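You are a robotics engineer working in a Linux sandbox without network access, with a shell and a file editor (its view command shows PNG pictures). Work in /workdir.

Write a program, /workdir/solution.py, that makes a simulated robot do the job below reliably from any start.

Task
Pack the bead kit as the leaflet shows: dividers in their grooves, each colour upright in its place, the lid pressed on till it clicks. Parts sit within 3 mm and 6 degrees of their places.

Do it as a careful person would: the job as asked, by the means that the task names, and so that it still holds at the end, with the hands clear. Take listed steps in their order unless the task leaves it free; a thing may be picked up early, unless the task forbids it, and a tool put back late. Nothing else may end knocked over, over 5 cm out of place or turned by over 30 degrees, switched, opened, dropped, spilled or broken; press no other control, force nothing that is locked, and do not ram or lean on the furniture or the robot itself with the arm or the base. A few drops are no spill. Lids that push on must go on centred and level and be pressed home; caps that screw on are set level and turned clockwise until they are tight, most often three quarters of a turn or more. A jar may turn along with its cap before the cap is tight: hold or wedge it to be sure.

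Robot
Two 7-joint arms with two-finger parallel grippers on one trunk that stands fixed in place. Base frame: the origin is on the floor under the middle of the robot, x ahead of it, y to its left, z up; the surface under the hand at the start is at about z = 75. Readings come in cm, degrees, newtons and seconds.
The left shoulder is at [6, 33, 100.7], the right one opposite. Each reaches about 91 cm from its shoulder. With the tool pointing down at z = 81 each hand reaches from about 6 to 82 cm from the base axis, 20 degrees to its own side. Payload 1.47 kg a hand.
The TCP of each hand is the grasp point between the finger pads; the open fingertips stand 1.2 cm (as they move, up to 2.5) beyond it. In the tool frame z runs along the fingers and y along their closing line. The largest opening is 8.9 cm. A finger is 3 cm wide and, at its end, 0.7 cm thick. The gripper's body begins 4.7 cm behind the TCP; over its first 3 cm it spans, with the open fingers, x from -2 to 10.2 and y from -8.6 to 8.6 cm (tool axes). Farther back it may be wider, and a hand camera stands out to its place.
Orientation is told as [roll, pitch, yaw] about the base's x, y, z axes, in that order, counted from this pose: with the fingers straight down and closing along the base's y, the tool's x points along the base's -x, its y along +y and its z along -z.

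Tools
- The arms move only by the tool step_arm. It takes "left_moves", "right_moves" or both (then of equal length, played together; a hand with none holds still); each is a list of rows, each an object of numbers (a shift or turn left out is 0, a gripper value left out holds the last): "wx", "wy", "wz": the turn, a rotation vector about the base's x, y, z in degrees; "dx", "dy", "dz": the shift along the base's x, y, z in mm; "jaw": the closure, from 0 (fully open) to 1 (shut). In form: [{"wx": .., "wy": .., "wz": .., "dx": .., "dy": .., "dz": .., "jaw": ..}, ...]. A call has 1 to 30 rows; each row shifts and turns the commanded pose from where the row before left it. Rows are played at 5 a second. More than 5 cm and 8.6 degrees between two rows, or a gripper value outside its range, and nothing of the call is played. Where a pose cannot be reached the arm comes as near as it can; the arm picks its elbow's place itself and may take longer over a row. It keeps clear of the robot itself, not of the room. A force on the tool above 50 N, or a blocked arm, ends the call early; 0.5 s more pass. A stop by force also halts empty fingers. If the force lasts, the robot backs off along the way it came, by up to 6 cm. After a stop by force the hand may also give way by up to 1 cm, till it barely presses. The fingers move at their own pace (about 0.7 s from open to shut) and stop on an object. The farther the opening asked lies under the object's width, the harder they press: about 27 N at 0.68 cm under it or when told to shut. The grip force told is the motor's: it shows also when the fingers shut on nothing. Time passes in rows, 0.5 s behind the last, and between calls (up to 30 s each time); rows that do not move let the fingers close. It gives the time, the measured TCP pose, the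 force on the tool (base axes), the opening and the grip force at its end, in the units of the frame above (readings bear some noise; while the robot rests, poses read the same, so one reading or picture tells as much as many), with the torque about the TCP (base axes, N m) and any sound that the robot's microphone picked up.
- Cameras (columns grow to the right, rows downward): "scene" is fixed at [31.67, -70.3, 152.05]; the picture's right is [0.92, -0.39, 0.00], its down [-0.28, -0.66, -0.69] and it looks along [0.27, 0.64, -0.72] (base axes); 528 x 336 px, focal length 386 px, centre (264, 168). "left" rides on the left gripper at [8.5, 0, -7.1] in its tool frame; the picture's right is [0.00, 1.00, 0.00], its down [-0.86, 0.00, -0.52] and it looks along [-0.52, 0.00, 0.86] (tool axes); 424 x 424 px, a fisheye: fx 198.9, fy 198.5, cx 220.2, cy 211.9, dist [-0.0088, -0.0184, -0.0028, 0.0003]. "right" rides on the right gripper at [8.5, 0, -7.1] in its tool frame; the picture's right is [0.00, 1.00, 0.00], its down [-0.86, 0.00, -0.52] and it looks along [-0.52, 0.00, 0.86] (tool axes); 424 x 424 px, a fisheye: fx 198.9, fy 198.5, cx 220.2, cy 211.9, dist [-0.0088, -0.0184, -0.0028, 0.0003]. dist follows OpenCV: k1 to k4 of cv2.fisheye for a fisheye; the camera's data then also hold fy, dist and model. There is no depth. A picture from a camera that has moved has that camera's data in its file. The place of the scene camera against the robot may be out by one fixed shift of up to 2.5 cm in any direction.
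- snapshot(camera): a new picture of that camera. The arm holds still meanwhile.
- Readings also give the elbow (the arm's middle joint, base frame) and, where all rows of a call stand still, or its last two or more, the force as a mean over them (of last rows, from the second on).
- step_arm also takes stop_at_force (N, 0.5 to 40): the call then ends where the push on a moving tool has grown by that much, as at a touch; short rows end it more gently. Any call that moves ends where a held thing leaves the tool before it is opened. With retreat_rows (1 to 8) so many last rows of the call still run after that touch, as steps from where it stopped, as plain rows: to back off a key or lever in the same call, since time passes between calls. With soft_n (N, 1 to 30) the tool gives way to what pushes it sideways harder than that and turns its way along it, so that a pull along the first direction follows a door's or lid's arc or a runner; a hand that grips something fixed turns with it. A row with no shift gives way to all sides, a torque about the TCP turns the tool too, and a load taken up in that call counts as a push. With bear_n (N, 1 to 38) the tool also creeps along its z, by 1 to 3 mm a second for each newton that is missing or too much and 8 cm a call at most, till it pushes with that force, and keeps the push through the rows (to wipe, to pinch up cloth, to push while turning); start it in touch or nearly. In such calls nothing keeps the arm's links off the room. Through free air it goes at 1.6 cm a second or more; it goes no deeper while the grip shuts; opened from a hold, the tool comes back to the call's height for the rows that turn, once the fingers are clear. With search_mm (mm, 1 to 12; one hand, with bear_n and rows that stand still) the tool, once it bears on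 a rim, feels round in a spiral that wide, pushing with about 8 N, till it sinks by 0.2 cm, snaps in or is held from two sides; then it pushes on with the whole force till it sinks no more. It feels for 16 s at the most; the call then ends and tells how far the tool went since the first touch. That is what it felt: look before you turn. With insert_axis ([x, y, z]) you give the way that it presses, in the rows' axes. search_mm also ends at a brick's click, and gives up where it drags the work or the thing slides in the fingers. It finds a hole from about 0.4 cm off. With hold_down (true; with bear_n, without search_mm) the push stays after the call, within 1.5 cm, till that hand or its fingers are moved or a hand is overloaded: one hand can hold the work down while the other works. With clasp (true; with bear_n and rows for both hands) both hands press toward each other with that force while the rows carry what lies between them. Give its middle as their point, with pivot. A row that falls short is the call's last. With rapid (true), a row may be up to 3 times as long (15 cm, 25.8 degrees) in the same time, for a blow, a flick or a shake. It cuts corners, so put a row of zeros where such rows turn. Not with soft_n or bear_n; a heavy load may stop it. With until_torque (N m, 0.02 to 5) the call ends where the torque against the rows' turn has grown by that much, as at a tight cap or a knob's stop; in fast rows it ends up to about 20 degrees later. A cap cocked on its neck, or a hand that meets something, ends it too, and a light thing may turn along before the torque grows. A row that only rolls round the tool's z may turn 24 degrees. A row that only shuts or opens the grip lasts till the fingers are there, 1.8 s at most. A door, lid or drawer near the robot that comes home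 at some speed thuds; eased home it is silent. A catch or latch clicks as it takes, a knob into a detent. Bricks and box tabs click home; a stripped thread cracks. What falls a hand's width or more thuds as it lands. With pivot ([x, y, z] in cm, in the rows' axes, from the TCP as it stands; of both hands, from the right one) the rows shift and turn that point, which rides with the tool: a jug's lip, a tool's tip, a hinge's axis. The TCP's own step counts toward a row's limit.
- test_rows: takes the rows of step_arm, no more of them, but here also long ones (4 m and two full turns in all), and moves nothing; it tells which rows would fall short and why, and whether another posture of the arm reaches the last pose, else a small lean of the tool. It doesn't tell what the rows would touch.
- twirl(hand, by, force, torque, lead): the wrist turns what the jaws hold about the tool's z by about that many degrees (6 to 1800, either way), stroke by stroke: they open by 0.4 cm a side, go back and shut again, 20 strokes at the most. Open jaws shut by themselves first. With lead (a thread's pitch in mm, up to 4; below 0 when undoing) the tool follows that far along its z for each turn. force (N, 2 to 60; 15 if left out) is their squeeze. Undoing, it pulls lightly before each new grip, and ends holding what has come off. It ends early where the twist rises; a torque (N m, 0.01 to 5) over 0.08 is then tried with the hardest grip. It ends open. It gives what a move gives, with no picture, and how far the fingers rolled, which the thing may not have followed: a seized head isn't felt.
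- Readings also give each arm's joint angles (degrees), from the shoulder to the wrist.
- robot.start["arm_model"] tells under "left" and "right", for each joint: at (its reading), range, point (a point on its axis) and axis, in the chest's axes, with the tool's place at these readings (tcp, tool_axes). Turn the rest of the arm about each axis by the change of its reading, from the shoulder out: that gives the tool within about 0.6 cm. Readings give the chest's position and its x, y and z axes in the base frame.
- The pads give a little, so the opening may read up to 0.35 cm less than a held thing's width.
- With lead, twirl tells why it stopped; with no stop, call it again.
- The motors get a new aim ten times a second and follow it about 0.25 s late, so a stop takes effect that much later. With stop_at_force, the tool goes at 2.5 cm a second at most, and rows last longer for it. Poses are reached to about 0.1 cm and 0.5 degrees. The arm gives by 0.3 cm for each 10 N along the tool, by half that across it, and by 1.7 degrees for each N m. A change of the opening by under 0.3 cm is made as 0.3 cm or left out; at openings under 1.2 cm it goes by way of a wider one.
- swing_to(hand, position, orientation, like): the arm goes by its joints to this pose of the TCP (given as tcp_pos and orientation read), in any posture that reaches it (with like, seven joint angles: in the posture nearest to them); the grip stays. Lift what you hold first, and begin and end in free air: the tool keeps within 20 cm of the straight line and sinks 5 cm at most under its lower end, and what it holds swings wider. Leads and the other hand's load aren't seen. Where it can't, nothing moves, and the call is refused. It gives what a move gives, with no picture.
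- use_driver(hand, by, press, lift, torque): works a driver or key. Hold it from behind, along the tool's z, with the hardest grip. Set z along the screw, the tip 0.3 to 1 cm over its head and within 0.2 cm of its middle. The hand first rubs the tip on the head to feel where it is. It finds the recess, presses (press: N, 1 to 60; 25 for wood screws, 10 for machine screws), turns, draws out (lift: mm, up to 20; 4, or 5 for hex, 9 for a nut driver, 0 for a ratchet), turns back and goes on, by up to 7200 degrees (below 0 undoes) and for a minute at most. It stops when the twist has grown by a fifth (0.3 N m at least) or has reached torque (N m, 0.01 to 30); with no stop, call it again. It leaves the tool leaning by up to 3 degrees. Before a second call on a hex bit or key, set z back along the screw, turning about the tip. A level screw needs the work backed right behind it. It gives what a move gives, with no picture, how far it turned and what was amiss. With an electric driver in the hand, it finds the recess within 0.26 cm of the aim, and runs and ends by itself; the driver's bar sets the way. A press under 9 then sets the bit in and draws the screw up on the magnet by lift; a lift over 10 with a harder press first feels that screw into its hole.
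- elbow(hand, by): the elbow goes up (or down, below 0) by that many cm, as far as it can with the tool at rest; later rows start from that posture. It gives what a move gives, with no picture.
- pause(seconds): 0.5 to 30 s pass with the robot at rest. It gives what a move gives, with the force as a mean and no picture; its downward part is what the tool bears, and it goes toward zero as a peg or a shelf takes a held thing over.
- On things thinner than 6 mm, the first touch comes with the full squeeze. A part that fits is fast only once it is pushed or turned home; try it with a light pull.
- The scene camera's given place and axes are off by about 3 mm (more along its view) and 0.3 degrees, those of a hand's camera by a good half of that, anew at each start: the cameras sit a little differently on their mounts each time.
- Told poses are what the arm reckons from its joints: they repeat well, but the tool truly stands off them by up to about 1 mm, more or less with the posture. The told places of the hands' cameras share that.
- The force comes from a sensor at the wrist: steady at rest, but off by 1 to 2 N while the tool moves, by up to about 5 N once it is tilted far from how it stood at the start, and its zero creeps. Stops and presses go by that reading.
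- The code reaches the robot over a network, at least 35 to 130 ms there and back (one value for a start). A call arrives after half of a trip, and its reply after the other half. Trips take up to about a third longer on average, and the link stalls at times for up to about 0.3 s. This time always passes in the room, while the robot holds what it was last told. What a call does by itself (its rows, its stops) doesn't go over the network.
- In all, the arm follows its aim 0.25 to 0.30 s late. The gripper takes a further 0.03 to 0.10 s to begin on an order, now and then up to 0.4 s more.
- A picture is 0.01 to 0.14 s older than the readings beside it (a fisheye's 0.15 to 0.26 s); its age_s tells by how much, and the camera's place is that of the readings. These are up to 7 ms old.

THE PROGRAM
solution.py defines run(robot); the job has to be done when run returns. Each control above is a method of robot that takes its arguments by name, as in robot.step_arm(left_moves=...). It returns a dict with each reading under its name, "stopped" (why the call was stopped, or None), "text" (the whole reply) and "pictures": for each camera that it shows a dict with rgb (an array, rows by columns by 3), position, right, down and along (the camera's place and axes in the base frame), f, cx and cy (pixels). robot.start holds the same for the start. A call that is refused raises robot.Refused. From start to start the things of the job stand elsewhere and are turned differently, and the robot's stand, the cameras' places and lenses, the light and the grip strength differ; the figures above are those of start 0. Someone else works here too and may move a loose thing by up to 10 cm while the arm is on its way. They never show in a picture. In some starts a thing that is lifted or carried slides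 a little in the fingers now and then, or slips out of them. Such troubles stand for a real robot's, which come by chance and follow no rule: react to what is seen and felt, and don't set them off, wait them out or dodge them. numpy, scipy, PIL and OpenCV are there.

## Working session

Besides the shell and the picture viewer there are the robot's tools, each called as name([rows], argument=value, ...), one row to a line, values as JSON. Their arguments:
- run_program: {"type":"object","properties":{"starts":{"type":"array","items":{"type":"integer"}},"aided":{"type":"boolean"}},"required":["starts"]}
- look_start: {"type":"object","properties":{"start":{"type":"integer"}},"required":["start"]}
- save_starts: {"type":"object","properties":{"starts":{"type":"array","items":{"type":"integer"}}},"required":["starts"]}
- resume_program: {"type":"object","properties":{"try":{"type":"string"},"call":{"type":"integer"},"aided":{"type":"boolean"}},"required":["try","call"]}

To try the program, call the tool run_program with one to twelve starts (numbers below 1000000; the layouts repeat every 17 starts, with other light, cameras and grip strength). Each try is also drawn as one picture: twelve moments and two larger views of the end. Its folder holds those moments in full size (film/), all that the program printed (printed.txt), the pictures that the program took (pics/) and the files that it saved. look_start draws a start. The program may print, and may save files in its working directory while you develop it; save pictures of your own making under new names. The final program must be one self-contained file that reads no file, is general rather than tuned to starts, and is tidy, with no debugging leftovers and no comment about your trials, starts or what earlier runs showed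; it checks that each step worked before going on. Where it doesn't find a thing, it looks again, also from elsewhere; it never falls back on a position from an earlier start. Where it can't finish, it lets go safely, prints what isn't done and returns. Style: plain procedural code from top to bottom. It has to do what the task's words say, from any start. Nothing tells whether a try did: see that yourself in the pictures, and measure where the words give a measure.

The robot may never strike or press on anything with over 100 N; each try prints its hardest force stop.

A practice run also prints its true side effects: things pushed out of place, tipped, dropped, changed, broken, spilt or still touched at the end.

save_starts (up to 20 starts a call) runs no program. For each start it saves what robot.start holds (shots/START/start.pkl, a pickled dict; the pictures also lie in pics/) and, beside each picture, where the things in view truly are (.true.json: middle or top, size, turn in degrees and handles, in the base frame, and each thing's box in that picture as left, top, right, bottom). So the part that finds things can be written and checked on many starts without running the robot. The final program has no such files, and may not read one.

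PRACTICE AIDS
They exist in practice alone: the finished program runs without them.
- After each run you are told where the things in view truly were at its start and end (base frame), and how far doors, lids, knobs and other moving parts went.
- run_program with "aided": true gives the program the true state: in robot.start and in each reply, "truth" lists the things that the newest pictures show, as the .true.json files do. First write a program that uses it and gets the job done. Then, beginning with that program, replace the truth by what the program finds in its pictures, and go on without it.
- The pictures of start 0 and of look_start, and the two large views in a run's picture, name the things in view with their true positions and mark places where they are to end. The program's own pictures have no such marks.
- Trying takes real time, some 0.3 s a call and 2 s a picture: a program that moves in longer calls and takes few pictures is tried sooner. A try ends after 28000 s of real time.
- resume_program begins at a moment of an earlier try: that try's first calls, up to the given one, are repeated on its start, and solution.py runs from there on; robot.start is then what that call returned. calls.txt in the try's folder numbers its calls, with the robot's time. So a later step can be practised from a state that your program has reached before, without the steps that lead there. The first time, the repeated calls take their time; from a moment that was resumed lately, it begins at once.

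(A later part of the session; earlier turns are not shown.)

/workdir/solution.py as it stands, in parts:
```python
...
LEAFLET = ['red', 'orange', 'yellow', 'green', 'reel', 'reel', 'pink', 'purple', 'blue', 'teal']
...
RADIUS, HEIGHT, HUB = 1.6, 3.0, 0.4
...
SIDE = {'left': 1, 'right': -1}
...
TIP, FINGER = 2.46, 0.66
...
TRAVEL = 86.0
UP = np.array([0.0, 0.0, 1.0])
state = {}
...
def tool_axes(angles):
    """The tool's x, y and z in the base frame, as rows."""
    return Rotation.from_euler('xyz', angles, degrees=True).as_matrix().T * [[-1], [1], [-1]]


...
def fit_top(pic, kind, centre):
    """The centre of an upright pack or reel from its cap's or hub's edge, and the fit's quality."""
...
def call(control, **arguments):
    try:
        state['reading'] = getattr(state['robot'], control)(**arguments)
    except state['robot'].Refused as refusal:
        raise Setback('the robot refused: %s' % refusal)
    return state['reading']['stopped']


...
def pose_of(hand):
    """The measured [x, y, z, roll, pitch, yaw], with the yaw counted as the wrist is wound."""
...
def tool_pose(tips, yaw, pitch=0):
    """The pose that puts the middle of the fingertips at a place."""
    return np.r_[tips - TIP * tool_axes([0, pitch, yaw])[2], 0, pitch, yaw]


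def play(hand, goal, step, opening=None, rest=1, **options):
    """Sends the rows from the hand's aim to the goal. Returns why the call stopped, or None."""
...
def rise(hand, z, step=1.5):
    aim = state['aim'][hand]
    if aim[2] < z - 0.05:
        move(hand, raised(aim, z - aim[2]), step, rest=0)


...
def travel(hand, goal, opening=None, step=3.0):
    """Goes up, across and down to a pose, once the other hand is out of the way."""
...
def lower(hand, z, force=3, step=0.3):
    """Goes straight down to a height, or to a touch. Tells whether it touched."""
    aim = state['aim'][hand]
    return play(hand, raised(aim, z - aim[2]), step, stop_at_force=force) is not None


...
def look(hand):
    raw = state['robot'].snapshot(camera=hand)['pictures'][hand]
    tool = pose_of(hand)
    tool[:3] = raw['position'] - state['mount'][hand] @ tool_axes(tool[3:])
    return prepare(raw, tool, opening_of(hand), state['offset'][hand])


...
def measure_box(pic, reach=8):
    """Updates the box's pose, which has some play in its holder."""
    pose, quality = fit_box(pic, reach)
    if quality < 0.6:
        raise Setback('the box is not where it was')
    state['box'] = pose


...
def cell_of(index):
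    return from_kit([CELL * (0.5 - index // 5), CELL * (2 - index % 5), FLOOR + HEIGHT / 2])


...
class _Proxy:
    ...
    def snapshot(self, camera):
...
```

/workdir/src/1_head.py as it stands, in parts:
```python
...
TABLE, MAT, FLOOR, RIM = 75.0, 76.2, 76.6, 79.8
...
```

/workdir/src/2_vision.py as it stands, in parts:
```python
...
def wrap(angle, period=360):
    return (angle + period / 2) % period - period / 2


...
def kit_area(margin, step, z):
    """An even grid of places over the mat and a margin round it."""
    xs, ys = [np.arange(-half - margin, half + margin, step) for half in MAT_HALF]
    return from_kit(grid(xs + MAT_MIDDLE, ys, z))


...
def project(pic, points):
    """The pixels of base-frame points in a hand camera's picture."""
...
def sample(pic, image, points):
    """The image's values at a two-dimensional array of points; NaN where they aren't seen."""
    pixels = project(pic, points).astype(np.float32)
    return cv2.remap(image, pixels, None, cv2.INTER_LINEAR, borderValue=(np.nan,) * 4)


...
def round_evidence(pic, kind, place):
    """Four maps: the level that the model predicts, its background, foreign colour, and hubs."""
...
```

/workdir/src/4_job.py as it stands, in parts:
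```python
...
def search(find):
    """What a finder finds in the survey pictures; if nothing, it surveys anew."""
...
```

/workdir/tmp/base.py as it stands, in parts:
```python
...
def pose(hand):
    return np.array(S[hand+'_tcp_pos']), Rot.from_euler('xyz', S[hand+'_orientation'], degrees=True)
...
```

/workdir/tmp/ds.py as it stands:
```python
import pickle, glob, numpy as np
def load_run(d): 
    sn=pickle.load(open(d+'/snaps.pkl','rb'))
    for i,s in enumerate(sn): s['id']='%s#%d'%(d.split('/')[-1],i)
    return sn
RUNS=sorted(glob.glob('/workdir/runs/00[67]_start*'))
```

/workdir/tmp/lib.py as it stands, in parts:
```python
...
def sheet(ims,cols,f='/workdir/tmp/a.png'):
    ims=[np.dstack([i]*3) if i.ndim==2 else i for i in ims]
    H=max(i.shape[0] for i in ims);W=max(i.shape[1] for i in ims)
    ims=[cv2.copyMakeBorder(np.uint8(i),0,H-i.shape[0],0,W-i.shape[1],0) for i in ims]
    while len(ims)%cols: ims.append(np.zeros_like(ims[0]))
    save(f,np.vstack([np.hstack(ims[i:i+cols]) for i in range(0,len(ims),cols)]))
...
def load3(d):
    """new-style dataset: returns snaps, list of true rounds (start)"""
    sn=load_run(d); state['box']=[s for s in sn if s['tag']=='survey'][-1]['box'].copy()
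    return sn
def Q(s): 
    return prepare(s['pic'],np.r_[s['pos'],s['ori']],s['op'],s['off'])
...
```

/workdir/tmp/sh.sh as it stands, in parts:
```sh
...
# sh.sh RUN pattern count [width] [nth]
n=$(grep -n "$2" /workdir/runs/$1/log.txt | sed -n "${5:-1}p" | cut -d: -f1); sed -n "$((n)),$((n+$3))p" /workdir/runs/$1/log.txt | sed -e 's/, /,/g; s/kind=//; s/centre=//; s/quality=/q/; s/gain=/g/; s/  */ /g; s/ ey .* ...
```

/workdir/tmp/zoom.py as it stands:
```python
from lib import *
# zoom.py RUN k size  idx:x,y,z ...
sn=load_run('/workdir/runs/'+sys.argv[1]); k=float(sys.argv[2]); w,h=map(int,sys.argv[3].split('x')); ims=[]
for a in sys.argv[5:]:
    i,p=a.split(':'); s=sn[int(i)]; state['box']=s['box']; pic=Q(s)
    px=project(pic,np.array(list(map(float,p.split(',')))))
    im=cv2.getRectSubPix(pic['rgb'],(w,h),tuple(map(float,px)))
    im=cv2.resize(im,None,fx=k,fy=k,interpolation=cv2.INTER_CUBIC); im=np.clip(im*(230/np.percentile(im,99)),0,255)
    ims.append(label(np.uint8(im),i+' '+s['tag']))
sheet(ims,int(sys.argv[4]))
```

```bash
cd /workdir/tmp; cat > t31.py <<'E'
import re,glob,sys,numpy as np
# measured miss (kit frame) at each in-cell look
for d in sorted(glob.glob('/workdir/runs/01[1259]_*')+glob.glob('/workdir/runs/02[2-9]_*')):
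    L=open(d+'/log.txt').read().split('\n'); out=[]; box=None; idx=None; first=False
    for l in L:
        m=re.match(r'>> centre_in_cell \((\d+)',l)
        if m: idx=int(m.group(1))
        m=re.search(r'= fit_top \(pic\d+, (\w+), \[([^\]]*)\]\) -> \(\[([^\]]*)\], ([\d.]+)',l)
        if m:
            a=np.array(m.group(2).split(),float); b=np.array(m.group(3).split(),float)
            out.append('%s:%d,%d'%(m.group(1)[:3],round(100*(b-a)[0]),round(100*(b-a)[1])))
    print(d[-11:],' '.join(out))
E
python t31.py
```

```text
/011_start2 
/011_start4 red:-18,-6 red:-3,-7 ora:5,-6 yel:-4,-9 gre:3,-5 ree:-11,2 ree:16,-4 pin:-17,-5 pin:14,-4 pur:-49,3 pur:21,-1 pur:-31,4 pur:17,4 blu:29,-7 blu:-13,-2 tea:1,1
012_start11 red:8,-6 ora:16,-8 ora:5,-5 yel:-1,-6 gre:-3,-6 ree:-1,0 ree:1,-7 pin:21,-3 pin:-7,-4 pur:14,-3 blu:26,-3 blu:-11,0 tea:12,0
012_start12 
/012_start2 red:-3,-7 ora:8,-2 yel:9,2 gre:8,-7 ree:-7,6 ree:19,-5 ree:2,2 pin:23,-3 pin:5,3 pur:26,0 pur:-9,-1 blu:-3,0 tea:9,4
/012_start5 red:-8,-2 ora:2,3
015_start12 red:11,-12 ora:1,1 yel:12,-9
/015_start5 red:-3,-1 ora:0,1 yel:-7,1 gre:3,-9 ree:-4,6 ree:7,-3 pin:13,1 pur:-1,7 blu:20,-3 blu:-1,2 tea:13,5
/015_start7 
/015_start8 red:9,-6 ora:1,4 yel:15,0 gre:-2,1 ree:1,6 ree:18,-7 ree:6,-1 pin:3,-6 pur:5,1 blu:14,-4 tea:25,6 tea:4,-3
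/019_start1 red:13,-4 ora:3,-11 yel:10,1 gre:3,-1 ree:15,0 ree:16,-2 ree:5,7 pin:28,2 pin:-4,-3 pur:17,-3 pur:-3,4 blu:35,2 blu:1,-1 tea:6,6 tea:15,3 ree:12,1 gre:-1,-3 blu:7,1 pur:-7,-9 yel:10,5 ora:1,5 pin:3,1 ree:10,-1 red:14,-5
019_start12 red:17,-9 red:9,-2 ora:11,-2 yel:15,-4 gre:1,-3 ree:8,0 ree:5,-8 pin:13,-3 pur:20,-6 pur:3,0 blu:3,-8 tea:20,1 tea:-4,-7 tea:-13,-7 ree:4,2 gre:-2,-1 blu:2,-5 pur:5,1 yel:17,0 ora:9,5 pin:17,13 ree:-2,-4 red:10,0
/019_start6 red:8,3 ora:23,-8 ora:0,-3 yel:16,1 yel:-2,-2 gre:-1,1 ree:-2,4 ree:4,-3 pin:10,4 pur:12,-8 blu:23,-6 blu:-2,-7 tea:26,2 tea:24,2 tea:21,2 tea:28,1 tea:-8,-5 tea:0,-7 ree:-1,3 gre:1,1 blu:9,-11 pur:17,-3 yel:0,-3 ora:2,6 pin:12,3 ree:-8,13 red:5,-14
/019_start7 red:2,-8 ora:9,-8 yel:12,-7 gre:1,-11 ree:1,1 ree:-7,-22 ree:15,-13 ree:12,-6 pin:-390,-317 pin:-350,-350 pin:-350,-350 pin:-350,-350 pin:-412,-462
```

```bash
cd /workdir/tmp; n=$(grep -n "fit_top.*purple" ../runs/011_start4/log.txt | head -1 | cut -d: -f1); sed -n "$((n-8)),$((n+40))p" ../runs/011_start4/log.txt | sed -e 's/, /,/g; s/kind=//; s/centre=//; s/quality=/q/; s/gain=/g/; s/  */ /g; s/ ey .* j7 [-0-9.]*//' | cut -c1-110; ls ../runs/011_start4; cat ../runs/019_start6/calls.txt | sed -n '1,3p'; wc -l ../runs/019_start6/calls.txt
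```

```text
 557 r [46.52,-9.85,81.13] [-0.2,0.1,-0.1] F [-1.0,0.3,0.3] op 3.19 TOUCH 
 558 r [46.53,-9.85,81.13] [-0.2,0.2,-0.1] F [-0.9,0.5,0.0] op 3.56 
 560 r [46.53,-9.88,85.01] [-0.2,0.1,-0.1] F [-0.6,0.3,-0.3] op 3.56 
 561 r [46.54,-9.9,85.97] [-0.2,0.1,-0.1] F [-0.6,0.4,-0.3] op 5.43 
 snap 79 right
 TRUTH pony bead pack [46.5,-9.9,78.1] 4.0 0
 = fit_outline -> ([49.43 -9.94 79.8 -0. ],0.90) 
 = fit_outline -> ([46.49 -9.91 79.6 0. ],1.00) 
 = fit_top (pic79,purple,[46.98 -9.94 78.1 ]) -> ([46.49 -9.91 78.1 ],1.00) 
 = misplacement (right,7) -> [-0.49 0.03 0. ] 
 562 r [46.5,-9.98,83.27] [-0.1,0.1,-0.1] F [-0.7,0.3,-0.2] op 0.0 
 564 r [46.54,-9.94,82.02] [-0.1,0.0,-0.1] F [-0.7,0.4,0.1] op 0.0 TOUCH 
 566 r [47.02,-9.94,82.05] [0.0,0.0,-0.1] F [-1.4,1.1,2.4] op 0.0 
 568 r [46.94,-9.91,85.01] [-0.1,0.0,0.0] F [-0.9,0.5,0.0] op 0.0 
 569 r [46.98,-9.99,85.95] [-0.1,0.0,-0.1] F [-0.9,0.4,-0.3] op 5.52 
 snap 80 right
 TRUTH pony bead pack [46.8,-9.9,78.1] 4.0 0
 = fit_outline -> ([48.92 -9.96 79.8 -0.11],1.00) 
 = fit_outline -> ([46.68 -9.96 79.6 0. ],1.00) 
 = fit_top (pic80,purple,[46.47 -9.95 78.1 ]) -> ([46.68 -9.96 78.1 ],1.00) 
 = misplacement (right,7) -> [ 0.21 -0.01 0. ] 
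 570 r [46.58,-10.02,83.18] [-0.2,0.0,-0.1] F [-0.5,0.3,0.1] op 0.0 
 573 r [46.64,-9.98,82.03] [-0.1,0.0,0.0] F [-0.8,0.1,0.5] op 0.0 TOUCH 
 574 r [46.42,-9.92,82.05] [-0.1,0.0,0.0] F [-0.8,0.4,0.1] op 0.0 
 575 r [46.43,-9.99,85.03] [-0.1,-0.1,0.0] F [-0.9,0.3,-0.1] op 0.0 
 577 r [46.46,-10.02,85.98] [0.0,-0.1,-0.1] F [-0.7,0.3,-0.3] op 5.52 
 snap 81 right
 = fit_outline -> ([49.35 -9.96 79.8 -0.23],0.95) 
 = fit_outline -> ([46.59 -9.91 79.6 0. ],0.93) 
 = fit_top (pic81,purple,[46.9 -9.95 78.1 ]) -> ([46.59 -9.91 78.1 ],0.93) 
 = misplacement (right,7) -> [-0.31 0.04 0. ] 
 578 r [46.54,-9.87,83.21] [0.2,-0.1,-0.1] F [-1.0,0.6,0.2] op 0.0 
 580 r [46.62,-9.87,82.03] [0.2,-0.1,-0.1] F [-0.9,0.4,0.1] op 0.0 TOUCH 
 582 r [46.93,-9.96,82.04] [0.2,-0.1,-0.2] F [-0.7,0.3,-0.1] op 0.0 
 583 r [46.9,-9.97,84.97] [0.2,-0.1,-0.1] F [-0.9,0.6,-0.3] op 0.0 
 584 r [46.87,-10.01,85.98] [0.2,-0.1,-0.1] F [-0.8,0.4,-0.1] op 5.43 
 snap 82 right
 = fit_outline -> ([48.95 -9.94 79.8 -0.04],0.61) 
 = fit_outline -> ([46.67 -9.9 79.6 0. ],1.00) 
 = fit_top (pic82,purple,[46.5 -9.94 78.1 ]) -> ([46.67 -9.9 78.1 ],1.00) 
 = misplacement (right,7) -> [0.17 0.03 0. ] 
>> put_round (8)
>> pick_round (right,{blue [ 40.08 -50.14 76.6 ] tilt=90 yaw=267.31 g3.87 q0.73})
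 588 r [52.1,-50.72,86.02] [0.0,0.0,-92.8] F [-0.8,0.3,-0.2] op 4.56 
 snap 83 right
 590 r [40.08,-50.15,85.0] [0.1,0.0,-92.7] F [-0.7,0.1,-0.3] op 4.56 
 592 r [40.08,-50.13,82.48] [0.0,0.0,-92.7] F [-0.8,0.2,-0.1] op 4.56 
 snap 84 right
 = fit_round 2 {blue [ 40.09 -50.16 76.6 ] tilt=90 yaw=268.17 g3.72 q0.59} [-2.41 0.33 3.37 3.75 2.36]
calls.txt
film
film.png
log.txt
pics
printed.txt
snaps.pkl
solution.py
1 0.1 s snapshot
2 0.2 s snapshot
3 1.2 s step_arm
645 ../runs/019_start6/calls.txt
```

```bash
cd /workdir; awk '/^def run/{c++} c>=2' runs/021_start6/solution.py | tail -50; grep -n "camera_offset" runs/019_start6/log.txt; grep -n ">> put_lid" -B3 runs/019_start6/log.txt | head; awk '$2>868 && $2<876' runs/019_start6/calls.txt
```

```text
32:  = camera_offset (pic2) -> [ 0.37  0.16 -0.41] 
56:  = camera_offset (pic8) -> [-0.01  0.16 -0.19] 
1003-  = fit_outline  -> ([48.81  9.9  79.8  -0.21], 1.00) 
1004-  = fit_outline  -> ([51.35 19.55 79.6   0.  ], 1.00) 
1005-  = fit_top (pic82, red, [51.3  19.69 78.1 ]) -> ([51.35 19.55 78.1 ], 1.00) 
1006:>> put_lid ()
589 869.4 s step_arm
590 872.0 s step_arm
591 872.1 s snapshot
592 873.6 s step_arm
593 873.7 s snapshot
594 875.6 s step_arm
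595 875.7 s snapshot
```

```bash
cd /workdir; tail -45 runs/021_start6/solution.py; awk '$2>872 && $2<880' runs/019_start6/calls.txt
```

```text
def let_go(hand):
    """After a setback: puts back whatever the hand still holds, and lifts the hand clear."""
    try:
        if state['held'] is not None and opening_of(hand) > state['width'] / 2:
            travel(hand, raised(state['source'], 3))
            line_up(hand, raised(state['source'], 1.5))
            lower(hand, TABLE + TIP)
    except Setback:
        pass
    state['held'] = None
    if state['reading'][hand + '_grip_force'] > 5:
        set_opening(hand, opening_of(hand) + 0.8)
    aim = state['aim'][hand]
    play(hand, raised(aim, max(TRAVEL - aim[2], 0)), 1.5)


def look(hand):
    raw = state['robot'].snapshot(camera=hand)['pictures'][hand]
    tool = pose_of(hand)
    tool[:3] = raw['position'] - state['mount'][hand] @ tool_axes(tool[3:])
    return prepare(raw, tool, opening_of(hand), state['offset'][hand])


def view_pose(hand, x, y, z, turn=35):
    """A pose for looking down from a place of the kit frame, drawn into the arm's easy reach."""
    place = from_kit([x, y, z])
    way = azimuth(hand, place)
    place[:2] = SHOULDER[hand] + np.clip(stretch(hand, place), 38, 63) * heading(way)[:2]
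    return np.r_[place, 0, 0, way + SIDE[hand] * turn]
def run(robot):
    state.update(robot=robot, reading=robot.start, aim={}, views={}, busy=None, held=None)
    for hand in SIDE: state['aim'][hand] = pose_of(hand)
    h = 'right'
    travel(h, np.r_[49, 10, 86, 0, 0, -90], opening=3.5)
    for s in (1, -1):
        out = []
        for t in (1.3, 1.1, 0.95, 0.85, 0.75, 0.65, 0.55, 0.45):
            g = np.r_[49 + s * (4.99 - 1.75 - t), 10, RIM + TIP + 0.3, 0, 0, -90]
            move(h, raised(g, 1.2), 1.0); line_up(h, g)
            x = pose_of(h)[0]
            lower(h, RIM + TIP - 2.6, 2.5)
            out.append('%.2f:%.2f' % (4.99 - opening_of(h) / 2 - s * (x - 49), RIM + TIP - pose_of(h)[2]))
            rise(h, RIM + TIP + 1.5)
        print(s, out)
    rise(h, 88)
591 872.1 s snapshot
592 873.6 s step_arm
593 873.7 s snapshot
594 875.6 s step_arm
595 875.7 s snapshot
596 877.9 s step_arm
597 878.0 s snapshot
598 879.9 s step_arm
```

```bash
cd /workdir; cat src/[1-4]_*.py > solution.py; cat >> solution.py <<'E'

def run(robot):
    np.set_printoptions(suppress=True, precision=2)
    state.update(robot=robot, reading=robot.start, aim={}, views={}, busy='left', held=None, mount={}, packed=set(), loose=[])
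    state['offset'] = {'left': np.array([0.37, 0.16, -0.41]), 'right': np.array([-0.01, 0.16, -0.19])}
    state['box'] = np.array([48.81, 9.9, 79.8, -0.21])
    call('pause', seconds=1)
    for hand in SIDE:
        state['aim'][hand] = pose = pose_of(hand)
        state['mount'][hand] = tool_axes(pose[3:]) @ (robot.snapshot(camera=hand)['pictures'][hand]['position'] - pose[:3])
    hand = 'left'
    def see(index):
        travel(hand, np.r_[cell_of(index)[:2], TRAVEL, 0, 0, state['box'][3]], opening=5.5)
        pic = look(hand); measure_box(pic)
        c, q = fit_top(pic, LEAFLET[index], cell_of(index))
        return c, c - cell_of(index)
    for index, force, ways in ((0, 2, [(.3, 0), (-.3, 0), (0, .3), (0, -.3)]), (5, 2, [(.3, .2), (-.3, -.2)]), (1, 4, [(.3, 0), (-.3, 0), (0, .3), (0, -.3)]), (6, 1, [(.3, 0), (-.3, 0), (0, .3), (0, -.3)])):
        c, m = see(index)
        for w in ways:
            b = state['box'].copy()
            top = c + HEIGHT / 2 * UP
            travel(hand, tool_pose(top + 1.0 * UP, state['box'][3]), opening=0)
            lower(hand, top[2] + TIP - 0.5, 2)
            play(hand, state['aim'][hand], 0.1, rest=2, bear_n=force)
            p0 = pose_of(hand)
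            play(hand, state['aim'][hand] + np.r_[w, 0, 0, 0, 0], 0.06, rest=3, bear_n=force)
            p1 = pose_of(hand); F = state['reading'][hand + '_wrist_force']
            state['aim'][hand][2] = p1[2]
            rise(hand, TRAVEL - 2)
            c2, m2 = see(index)
            print(index, force, w, 'hand', (p1 - p0)[:3], 'rel', (m2 - m)[:2], 'abs', (c2 - c)[:2], 'box', (state['box'] - b)[:2], F)
            c, m = c2, m2
    rise(hand, 90)
E
```

```text
(no output)
```

resume_program(try="019_start6", call=592, aided=true)

```text
start 6: the program ran to its end; ended at 1038 s after 138 calls; force stops 0; side effects: none; picture: runs/022_start6/film.png
truly, at the start (base frame, cm): long divider middle [58.5, 10.0, 77.2], turned -90.0 degrees; short divider middle [52.0, 28.5, 77.2], turned 0.0 degrees; short divider middle [52.0, 32.5, 77.2], turned 0.0 degrees; short divider middle [52.0, 36.5, 77.2], turned 0.0 degrees; short divider middle [52.0, 40.5, 77.2], turned 0.0 degrees; pony bead pack middle [44.0, -27.9, 76.5], turned -51.0 degrees; pony bead pack middle [61.1, 43.7, 77.7], turned -71.0 degrees; pony bead pack middle [50.9, -8.7, 77.7], turned -112.0 degrees; pony bead pack middle [29.7, 35.1, 77.7], turned -69.0 degrees; elastic cord reel middle [54.1, -24.7, 77.7], turned 103.0 degrees; elastic cord reel middle [42.6, 43.6, 77.7], turned 122.0 degrees; pony bead pack middle [33.3, 43.3, 77.7], turned 125.0 degrees; pony bead pack middle [41.6, -6.7, 77.7], turned -54.0 degrees; pony bead pack middle [41.8, -18.3, 77.7], turned -45.0 degrees; pony bead pack middle [60.8, -13.9, 77.7], turned -153.0 degrees; bead kit lid middle [35.8, 10.0, 78.0], turned -90.0 degrees
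truly, at the end (base frame, cm): long divider middle [49.0, 9.9, 77.6], turned -90.0 degrees; short divider middle [49.0, 17.3, 77.6], turned 0.0 degrees; short divider middle [49.0, 12.4, 77.6], turned 0.0 degrees; short divider middle [49.0, 7.5, 77.6], turned 0.0 degrees; short divider middle [49.0, 2.6, 77.6], turned 0.0 degrees; pony bead pack middle [51.5, 19.6, 78.1], turned 11.0 degrees; pony bead pack middle [51.6, 15.0, 78.1], turned -121.0 degrees; pony bead pack middle [51.4, 10.0, 78.1], turned -101.0 degrees; pony bead pack middle [51.5, 5.0, 78.1], turned -109.0 degrees; elastic cord reel middle [51.5, 0.1, 78.1], turned 132.0 degrees; elastic cord reel middle [46.3, 19.7, 78.1], turned 73.0 degrees; pony bead pack middle [46.4, 15.1, 78.1], turned 64.0 degrees; pony bead pack middle [46.7, 9.9, 78.1], turned -56.0 degrees; pony bead pack middle [46.7, 5.1, 78.1], turned -35.0 degrees; pony bead pack middle [46.5, 0.1, 78.1], turned -133.0 degrees; bead kit lid middle [35.8, 10.0, 78.0], turned -90.0 degrees
0 2 (0.3, 0) hand [0.22 0.   0.  ] rel [0.26 0.  ] abs [0.28 0.  ] box [0.02 0.  ] [0.5, -0.5, 0.6]
0 2 (-0.3, 0) hand [-0.3  -0.02  0.03] rel [-0.32  0.01] abs [-0.32  0.  ] box [-0.03 -0.01] [0.6, -0.4, 0.8]
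0 2 (0, 0.3) hand [-0.01  0.32 -0.02] rel [0.06 0.32] abs [0.06 0.34] box [0.01 0.02] [0.6, -0.5, 0.9]
0 2 (0, -0.3) hand [-0.05 -0.36  0.02] rel [-0.03 -0.35] abs [-0.01 -0.35] box [0.02 0.  ] [0.9, -0.2, 0.6]
5 2 (0.3, 0.2) hand [0.21 0.2  0.01] rel [0.24 0.25] abs [0.25 0.22] box [ 0.05 -0.02] [0.2, -0.4, 2.8]
5 2 (-0.3, -0.2) hand [-0.33 -0.19  0.  ] rel [-0.28 -0.21] abs [-0.33 -0.24] box [-0.03 -0.02] [0.5, -0.6, 0.6]
1 4 (0.3, 0) hand [ 0.31 -0.02  0.02] rel [ 0.32 -0.02] abs [ 0.38 -0.01] box [0.07 0.01] [-0.5, -0.6, 4.1]
1 4 (-0.3, 0) hand [-0.24  0.06  0.02] rel [-0.25  0.04] abs [-0.2   0.01] box [ 0.02 -0.02] [0.1, -0.1, 5.0]
1 4 (0, 0.3) hand [ 0.01  0.31 -0.01] rel [0.03 0.31] abs [-0.    0.32] box [-0.02  0.02] [0.5, -1.3, 3.3]
1 4 (0, -0.3) hand [ 0.   -0.16  0.  ] rel [ 0.11 -0.21] abs [ 0.1  -0.22] box [-0.01 -0.01] [0.6, 0.4, 4.0]
6 1 (0.3, 0) hand [ 0.31 -0.02  0.02] rel [0.16 0.02] abs [0.23 0.03] box [ 0.05 -0.01] [1.0, -1.0, 2.5]
6 1 (-0.3, 0) hand [-0.29  0.01 -0.01] rel [-0.27  0.02] abs [-0.35  0.04] box [-0.05  0.03] [0.7, -1.1, 2.3]
6 1 (0, 0.3) hand [ 0.    0.32 -0.01] rel [-0.12  0.3 ] abs [-0.08  0.3 ] box [-0.01 -0.02] [0.6, 0.1, 2.6]
6 1 (0, -0.3) hand [-0.02 -0.24 -0.01] rel [ 0.04 -0.15] abs [ 0.   -0.16] box [0.   0.01] [0.6, -0.4, 2.5]
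```

```bash
cd /workdir
cd tmp; grep -n "fit_round.*pink\|pink \[" ../runs/019_start7/log.txt | cut -c1-170 | head -12; grep -n "put_round (6)" -A22 ../runs/019_start7/log.txt | grep -i "snap\|TRUTH" | head; grep "TRUTH.*pack" ../runs/019_start7/log.txt | head -8
```

```text
734:  = fit_round 2 {kind=pink centre=[70.69 30.11 76.3 ] tilt=58 yaw=-0.27 gain=1.17 quality=0.25} [-8.16 -3.74  1.05  0.96 -0.49]
735:  = fit_round 1 {kind=pink centre=[70.8  30.12 76.33] tilt=58 yaw=-1.90 gain=0.81 quality=0.25} [-6.58 -3.17  0.73  0.68 -0.31]
1239:  = fit_round 2 {kind=pink centre=[70.67 30.17 76.3 ] tilt=58 yaw=-6.61 gain=1.31 quality=0.30} [-7.43 -3.31  1.18  1.03 -0.33]
1240:  = fit_round 1 {kind=pink centre=[70.77 30.16 76.31] tilt=58 yaw=-1.50 gain=0.96 quality=0.28} [-5.88 -2.69  0.86  0.47 -0.28]
640-  snap 54 left
642-  snap 55 left
644-  snap 56 left
646-  snap 57 left
648-  snap 58 left
652-  snap 59 right
654-  snap 60 right
746-  snap 86 left
755-  snap 87 left
757-  snap 88 left
     TRUTH pony bead pack [47.3, -32.6, 77.7] 147.0 0
     TRUTH pony bead pack [39.4, 16.4, 77.7] 16.0 0
     TRUTH pony bead pack [59.4, -19.9, 77.7] 149.0 0
     TRUTH pony bead pack [36.4, 21.7, 77.7] -161.0 0
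     TRUTH pony bead pack [70.1, 30.3, 76.6] -95.0 90
     TRUTH pony bead pack [50.7, -16.4, 77.7] -52.0 0
     TRUTH pony bead pack [61.8, -33.5, 77.7] -154.0 0
     TRUTH pony bead pack [66.3, -15.5, 77.7] -105.0 0
```

```bash
cd /workdir/tmp; sed -n '725,735p' ../runs/019_start7/log.txt | grep snap; grep -n "snap 8[3-5]" ../runs/019_start7/log.txt; python zoom.py 019_start7 5 70x70 5 84:70.1,30.3,76.6 85:70.1,30.3,76.6 4:70.1,30.3,76.6 7:70.1,30.3,76.6 6:70.1,30.3,76.6
```

```text
  snap 84 left
  snap 85 left
717:  snap 83 right
727:  snap 84 left
733:  snap 85 left
```

View /workdir/tmp/a.png

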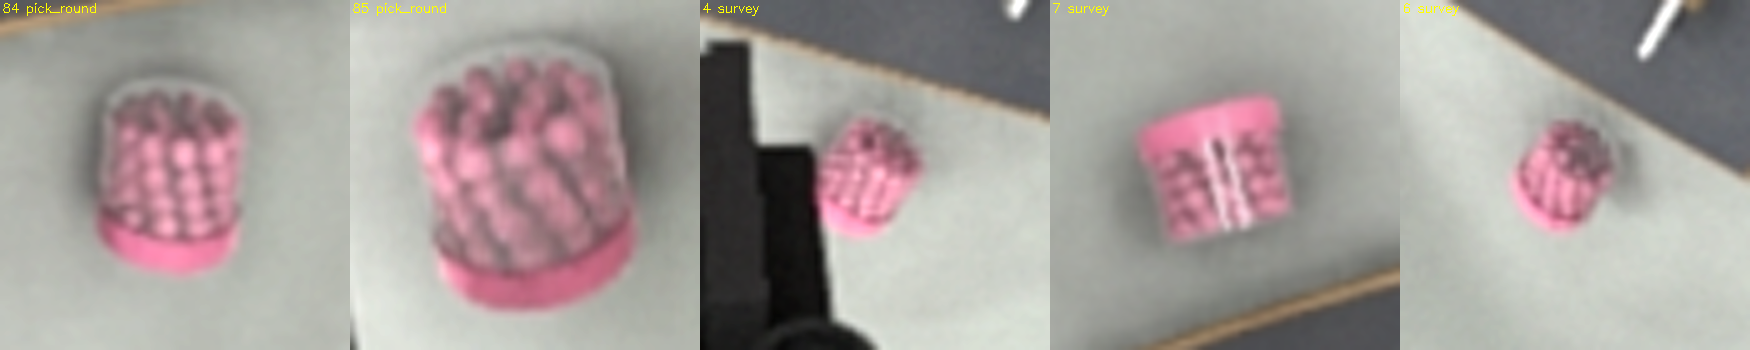

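```bash
cd /workdir/tmp; cat > t32.py <<'E'
from lib import *
sn=load3('/workdir/runs/019_start7'); ims=[]
for row in range(3):
  for i,p in ((84,(70.1,30.3,76.6)),(85,(70.1,30.3,76.6)),(7,(70.1,30.3,76.6)),(3,(54,0,78)),(3,(40.8,0,79))):
    s=sn[i]; state['box']=s['box']; pic=Q(s); px=project(pic,np.array(p))
    im=[np.nan_to_num(pic['saturation'])*500,(np.nan_to_num(wrap(pic['hue']))+40)*4,round_evidence(pic,'pink',np.array(p))[...,0]*255][row]
    im=cv2.getRectSubPix(np.float32(np.nan_to_num(im)),(70,70),tuple(map(float,px)))
    im=cv2.applyColorMap(np.uint8(np.clip(cv2.resize(im,None,fx=3.5,fy=3.5,interpolation=cv2.INTER_NEAREST),0,255)),cv2.COLORMAP_JET)[...,::-1]
    ims.append(im)
sheet(ims,5)
E
python t32.py; cat t17.py
```

```text
from lib import *
import time
from multiprocessing import Pool
np.set_printoptions(suppress=True,linewidth=200,precision=2)
cv2.setNumThreads(1)
def one(d):
    sn=load3(d); S=[s for s in sn[:12] if s['tag']=='survey']; pics=[Q(s) for s in S]
    state['lid']=find_lid(pics)
    T=true_rounds(S); t0=time.time(); out=d[-7:]
    for kind in (['reel'] if sys.argv[1]=='reel' else [k for k in COLOURS]):
        F=find_rounds(pics,kind); seen=[]
        if kind!='reel' and (not F or F[0]['quality']<.45): out+=' MISSING '+kind
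        for r in F[:5 if kind=='reel' else 2]:
            if any(np.linalg.norm(r['centre']-c)<2.4 for c in seen): continue
            seen.append(r['centre'])
            t=min(T,key=lambda t:np.linalg.norm(r['centre']-t['centre'])); e=np.linalg.norm(r['centre']-t['centre'])
            ok=e<1.5 and (('reel' in t['name'])==(kind=='reel'))
            if kind!='reel' and ((ok and r['quality']>.6 and e<.5 and abs(r['tilt']-t['tilt'])<5) or (not ok and r['quality']<.3)): continue
            out+=' |%s q%.2f '%('' if kind=='reel' else kind[:3],r['quality'])+('h%.2f '%r['hub'] if 'hub' in r else '')+('OK e%.1f %d/%d'%(e,r['tilt'],t['tilt']) if ok else 'x%s t%d'%(to_kit(r['centre']).round().astype(int)[:2].tolist(),r['tilt']))
    return out+'   %.0fs'%(time.time()-t0)
if __name__=='__main__':
    with Pool(2) as p:
        for o in p.imap(one,SURVEYS): print(o)
```

View /workdir/tmp/a.png

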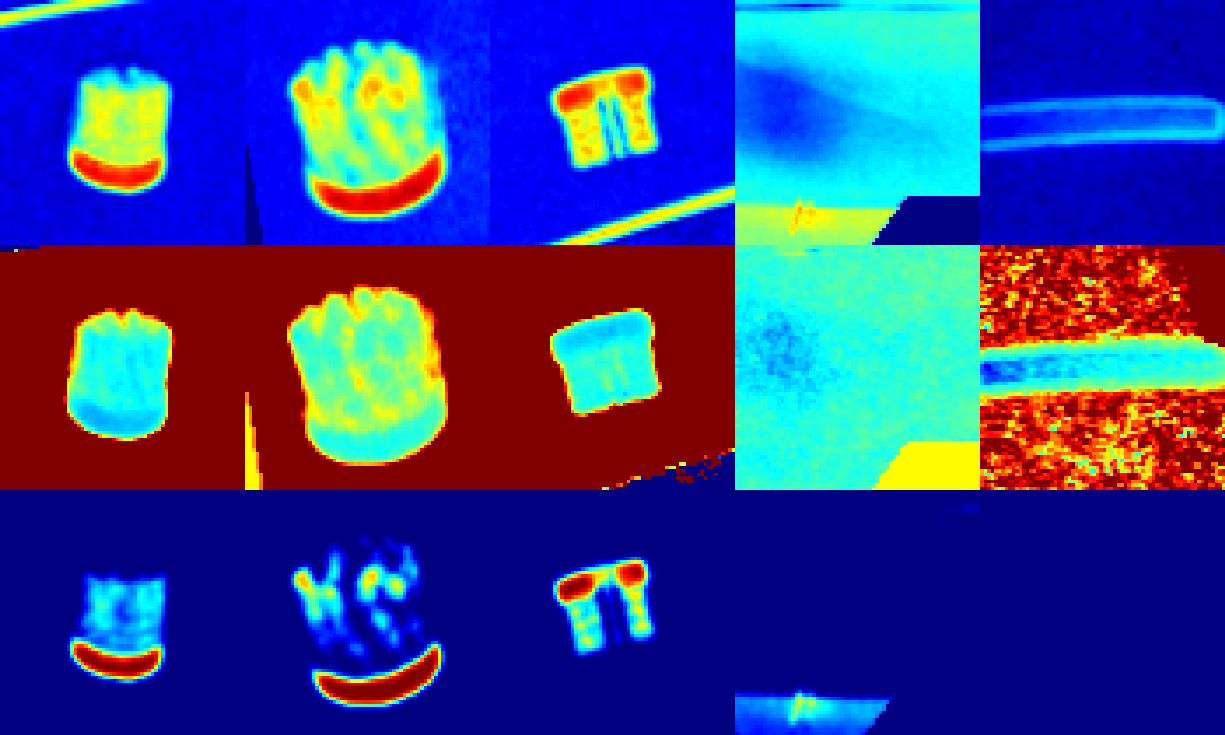

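```bash
cd /workdir/tmp; cat > t33.py <<'E'
from lib import *
np.set_printoptions(suppress=True,linewidth=200,precision=3)
for d in ('019_start7','019_start6','019_start1','019_start12','015_start8'):
  sn=load3('/workdir/runs/'+d)
  for cam in SIDE:
    W=[];N=[]
    for n,s in enumerate(sn):
        if s['cam']!=cam or n<2: continue
        state['box']=s['box']; pic=Q(s); rgb=s['pic']['rgb'].astype(np.float32)
        shown=np.where(np.isnan(pic['hue'])[...,None],np.float32(np.nan),rgb)
        g=sample(pic,shown,kit_area(0,.5,MAT)).reshape(-1,3); lv=g.sum(1); lo,hi=np.nanpercentile(lv,[12,42]); w=g[(lv>=lo)&(lv<=hi)].mean(0)+1
        body=rgb[345:385,170:270].reshape(-1,3).mean(0)
        W.append([w[0]/w[1],w[2]/w[1],w[1],body[0]/body[1],body[2]/body[1],body[1]]); N.append(n)
    W=np.array(W); print(d,cam,len(W),'med',np.median(W,0),'sd',W.std(0), 'worst',N[abs(W[:,1]-np.median(W[:,1])).argmax()],W[abs(W[:,1]-np.median(W[:,1])).argmax()])
    if d=='019_start7' and cam=='left': print(W[N.index(84)],W[N.index(85)])
E
python t33.py
```

```text
019_start7 left 125 med [  1.011   1.03   89.835   0.996   0.98  159.668] sd [ 0.012  0.009  5.622  0.009  0.008 14.022] worst 29 [  1.034   0.982  92.521   0.988   0.972 143.723]
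[  1.021   1.009  83.637   1.007   0.974 156.309] [  0.997   1.029  83.072   0.994   0.974 142.855]
019_start7 right 116 med [  1.036   0.99   89.947   1.017   0.936 138.305] sd [ 0.022  0.006  5.859  0.012  0.007 13.191] worst 157 [  1.02    1.003  96.724   1.022   0.943 149.943]
019_start6 left 46 med [  1.061   0.975  58.718   1.032   0.934 108.361] sd [ 0.036  0.011  5.05   0.013  0.01  15.15 ] worst 94 [  1.141   0.929  67.926   1.033   0.939 130.753]
019_start6 right 47 med [  1.049   0.992  58.673   1.016   0.949 101.162] sd [0.024 0.012 3.113 0.009 0.007 7.996] worst 37 [ 1.093  0.961 61.425  1.019  0.949 97.853]
019_start1 left 48 med [  1.029   0.991  84.483   1.      0.952 142.484] sd [ 0.015  0.008  5.456  0.014  0.008 17.673] worst 39 [  1.025   0.972  78.336   1.067   0.952 101.298]
019_start1 right 57 med [  0.986   1.025  77.906   0.97    0.969 129.949] sd [ 0.034  0.009  4.857  0.01   0.007 10.474] worst 106 [  1.09    0.995  78.233   0.976   0.956 128.486]
019_start12 left 29 med [  1.029   0.993  67.096   1.004   0.949 120.413] sd [ 0.016  0.011  4.722  0.007  0.008 18.615] worst 38 [  1.037   0.953  70.545   1.004   0.951 120.413]
019_start12 right 61 med [  0.994   1.031  75.366   0.972   0.98  121.194] sd [ 0.027  0.011  5.688  0.011  0.007 14.616] worst 40 [  1.011   1.     70.015   0.962   0.972 101.196]
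015_start8 left 61 med [  1.057   1.005  74.224   1.032   0.965 132.634] sd [ 0.037  0.014  5.474  0.02   0.009 17.662] worst 96 [  1.173   0.961  91.181   1.029   0.974 165.393]
015_start8 right 34 med [  1.039   1.019  70.518   1.028   0.968 117.35 ] sd [ 0.014  0.007  4.915  0.012  0.007 12.087] worst 55 [  1.067   0.997  70.215   1.039   0.964 111.497]
```

```bash
cd /workdir/tmp; cat ds.py; cat t30.py | head -40; nproc; du -sh ../runs; df -h /workdir | tail -1
```

```text
import pickle, glob, numpy as np
def load_run(d): 
    sn=pickle.load(open(d+'/snaps.pkl','rb'))
    for i,s in enumerate(sn): s['id']='%s#%d'%(d.split('/')[-1],i)
    return sn
RUNS=sorted(glob.glob('/workdir/runs/00[67]_start*'))
from lib import *
import re
def starts_truth(d):
    L=[l for l in open(d+'/log.txt') if l.startswith('     TRUTH')]
    out=[]
    for l in open(d+'/log.txt'):
        if not l.startswith('     TRUTH'): break
        m=re.match(r'\s+TRUTH (.*?) \[(.*?)\] (\S+) (\S+)',l)
        if 'pack' in m[1] or 'reel' in m[1]: out.append((np.array(eval(m[2])),float(m[3]),float(m[4])))
    return out
if __name__=='__main__':
  from collections import defaultdict
  S=defaultdict(list)
  for d in SURVEYS+sorted(glob.glob('/workdir/runs/01[259]_*')):
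    sn=load3(d); T=starts_truth(d)
    if len(T)!=10: print('skip',d,len(T)); continue
    pics=[Q(s) for s in sn[:14] if s['tag']=='survey']
    for kind,(c,yaw,tilt) in zip(LEAFLET,T):
        if kind=='reel' or tilt>5: continue
        P_,N,L=round_model(kind,0.2,-0.15)
        for pic in pics:
            v=pic['position']-(c+P_)
            if np.linalg.norm(v[0])>35: continue
            face=(N*v).sum(1)/np.linalg.norm(N,axis=1)/np.linalg.norm(v,axis=1)>0.5
            im=np.dstack([pic['hue'],pic['saturation'],pic['value']])
            val=sample(pic,im,(c+P_)[None])[0]
            for part,m in(('cap',(P_[:,2]>1.0)),('body',(P_[:,2]<0.4)&(P_[:,2]>-1.1))):
                x=val[face&m&np.isfinite(val).all(1)]
                if len(x)>10: S[kind,part].append(np.r_[np.median(wrap(x[:,0]-COLOURS[kind][0])),np.percentile(x[:,1],[20,50,80]),np.median(x[:,2])])
  for k,v in S.items():
    v=np.array(v); print(k,len(v),'dhue',np.percentile(v[:,0],[3,50,97]).round(0),'sat20/50/80',np.median(v[:,1:4],0).round(2),'sat50 range',np.percentile(v[:,2],[3,97]).round(2),'val',np.percentile(v[:,4],[3,50,97]).round(1))
2
2.2G	../runs
/dev/vda        252G  3.6G   78G   5% /
```

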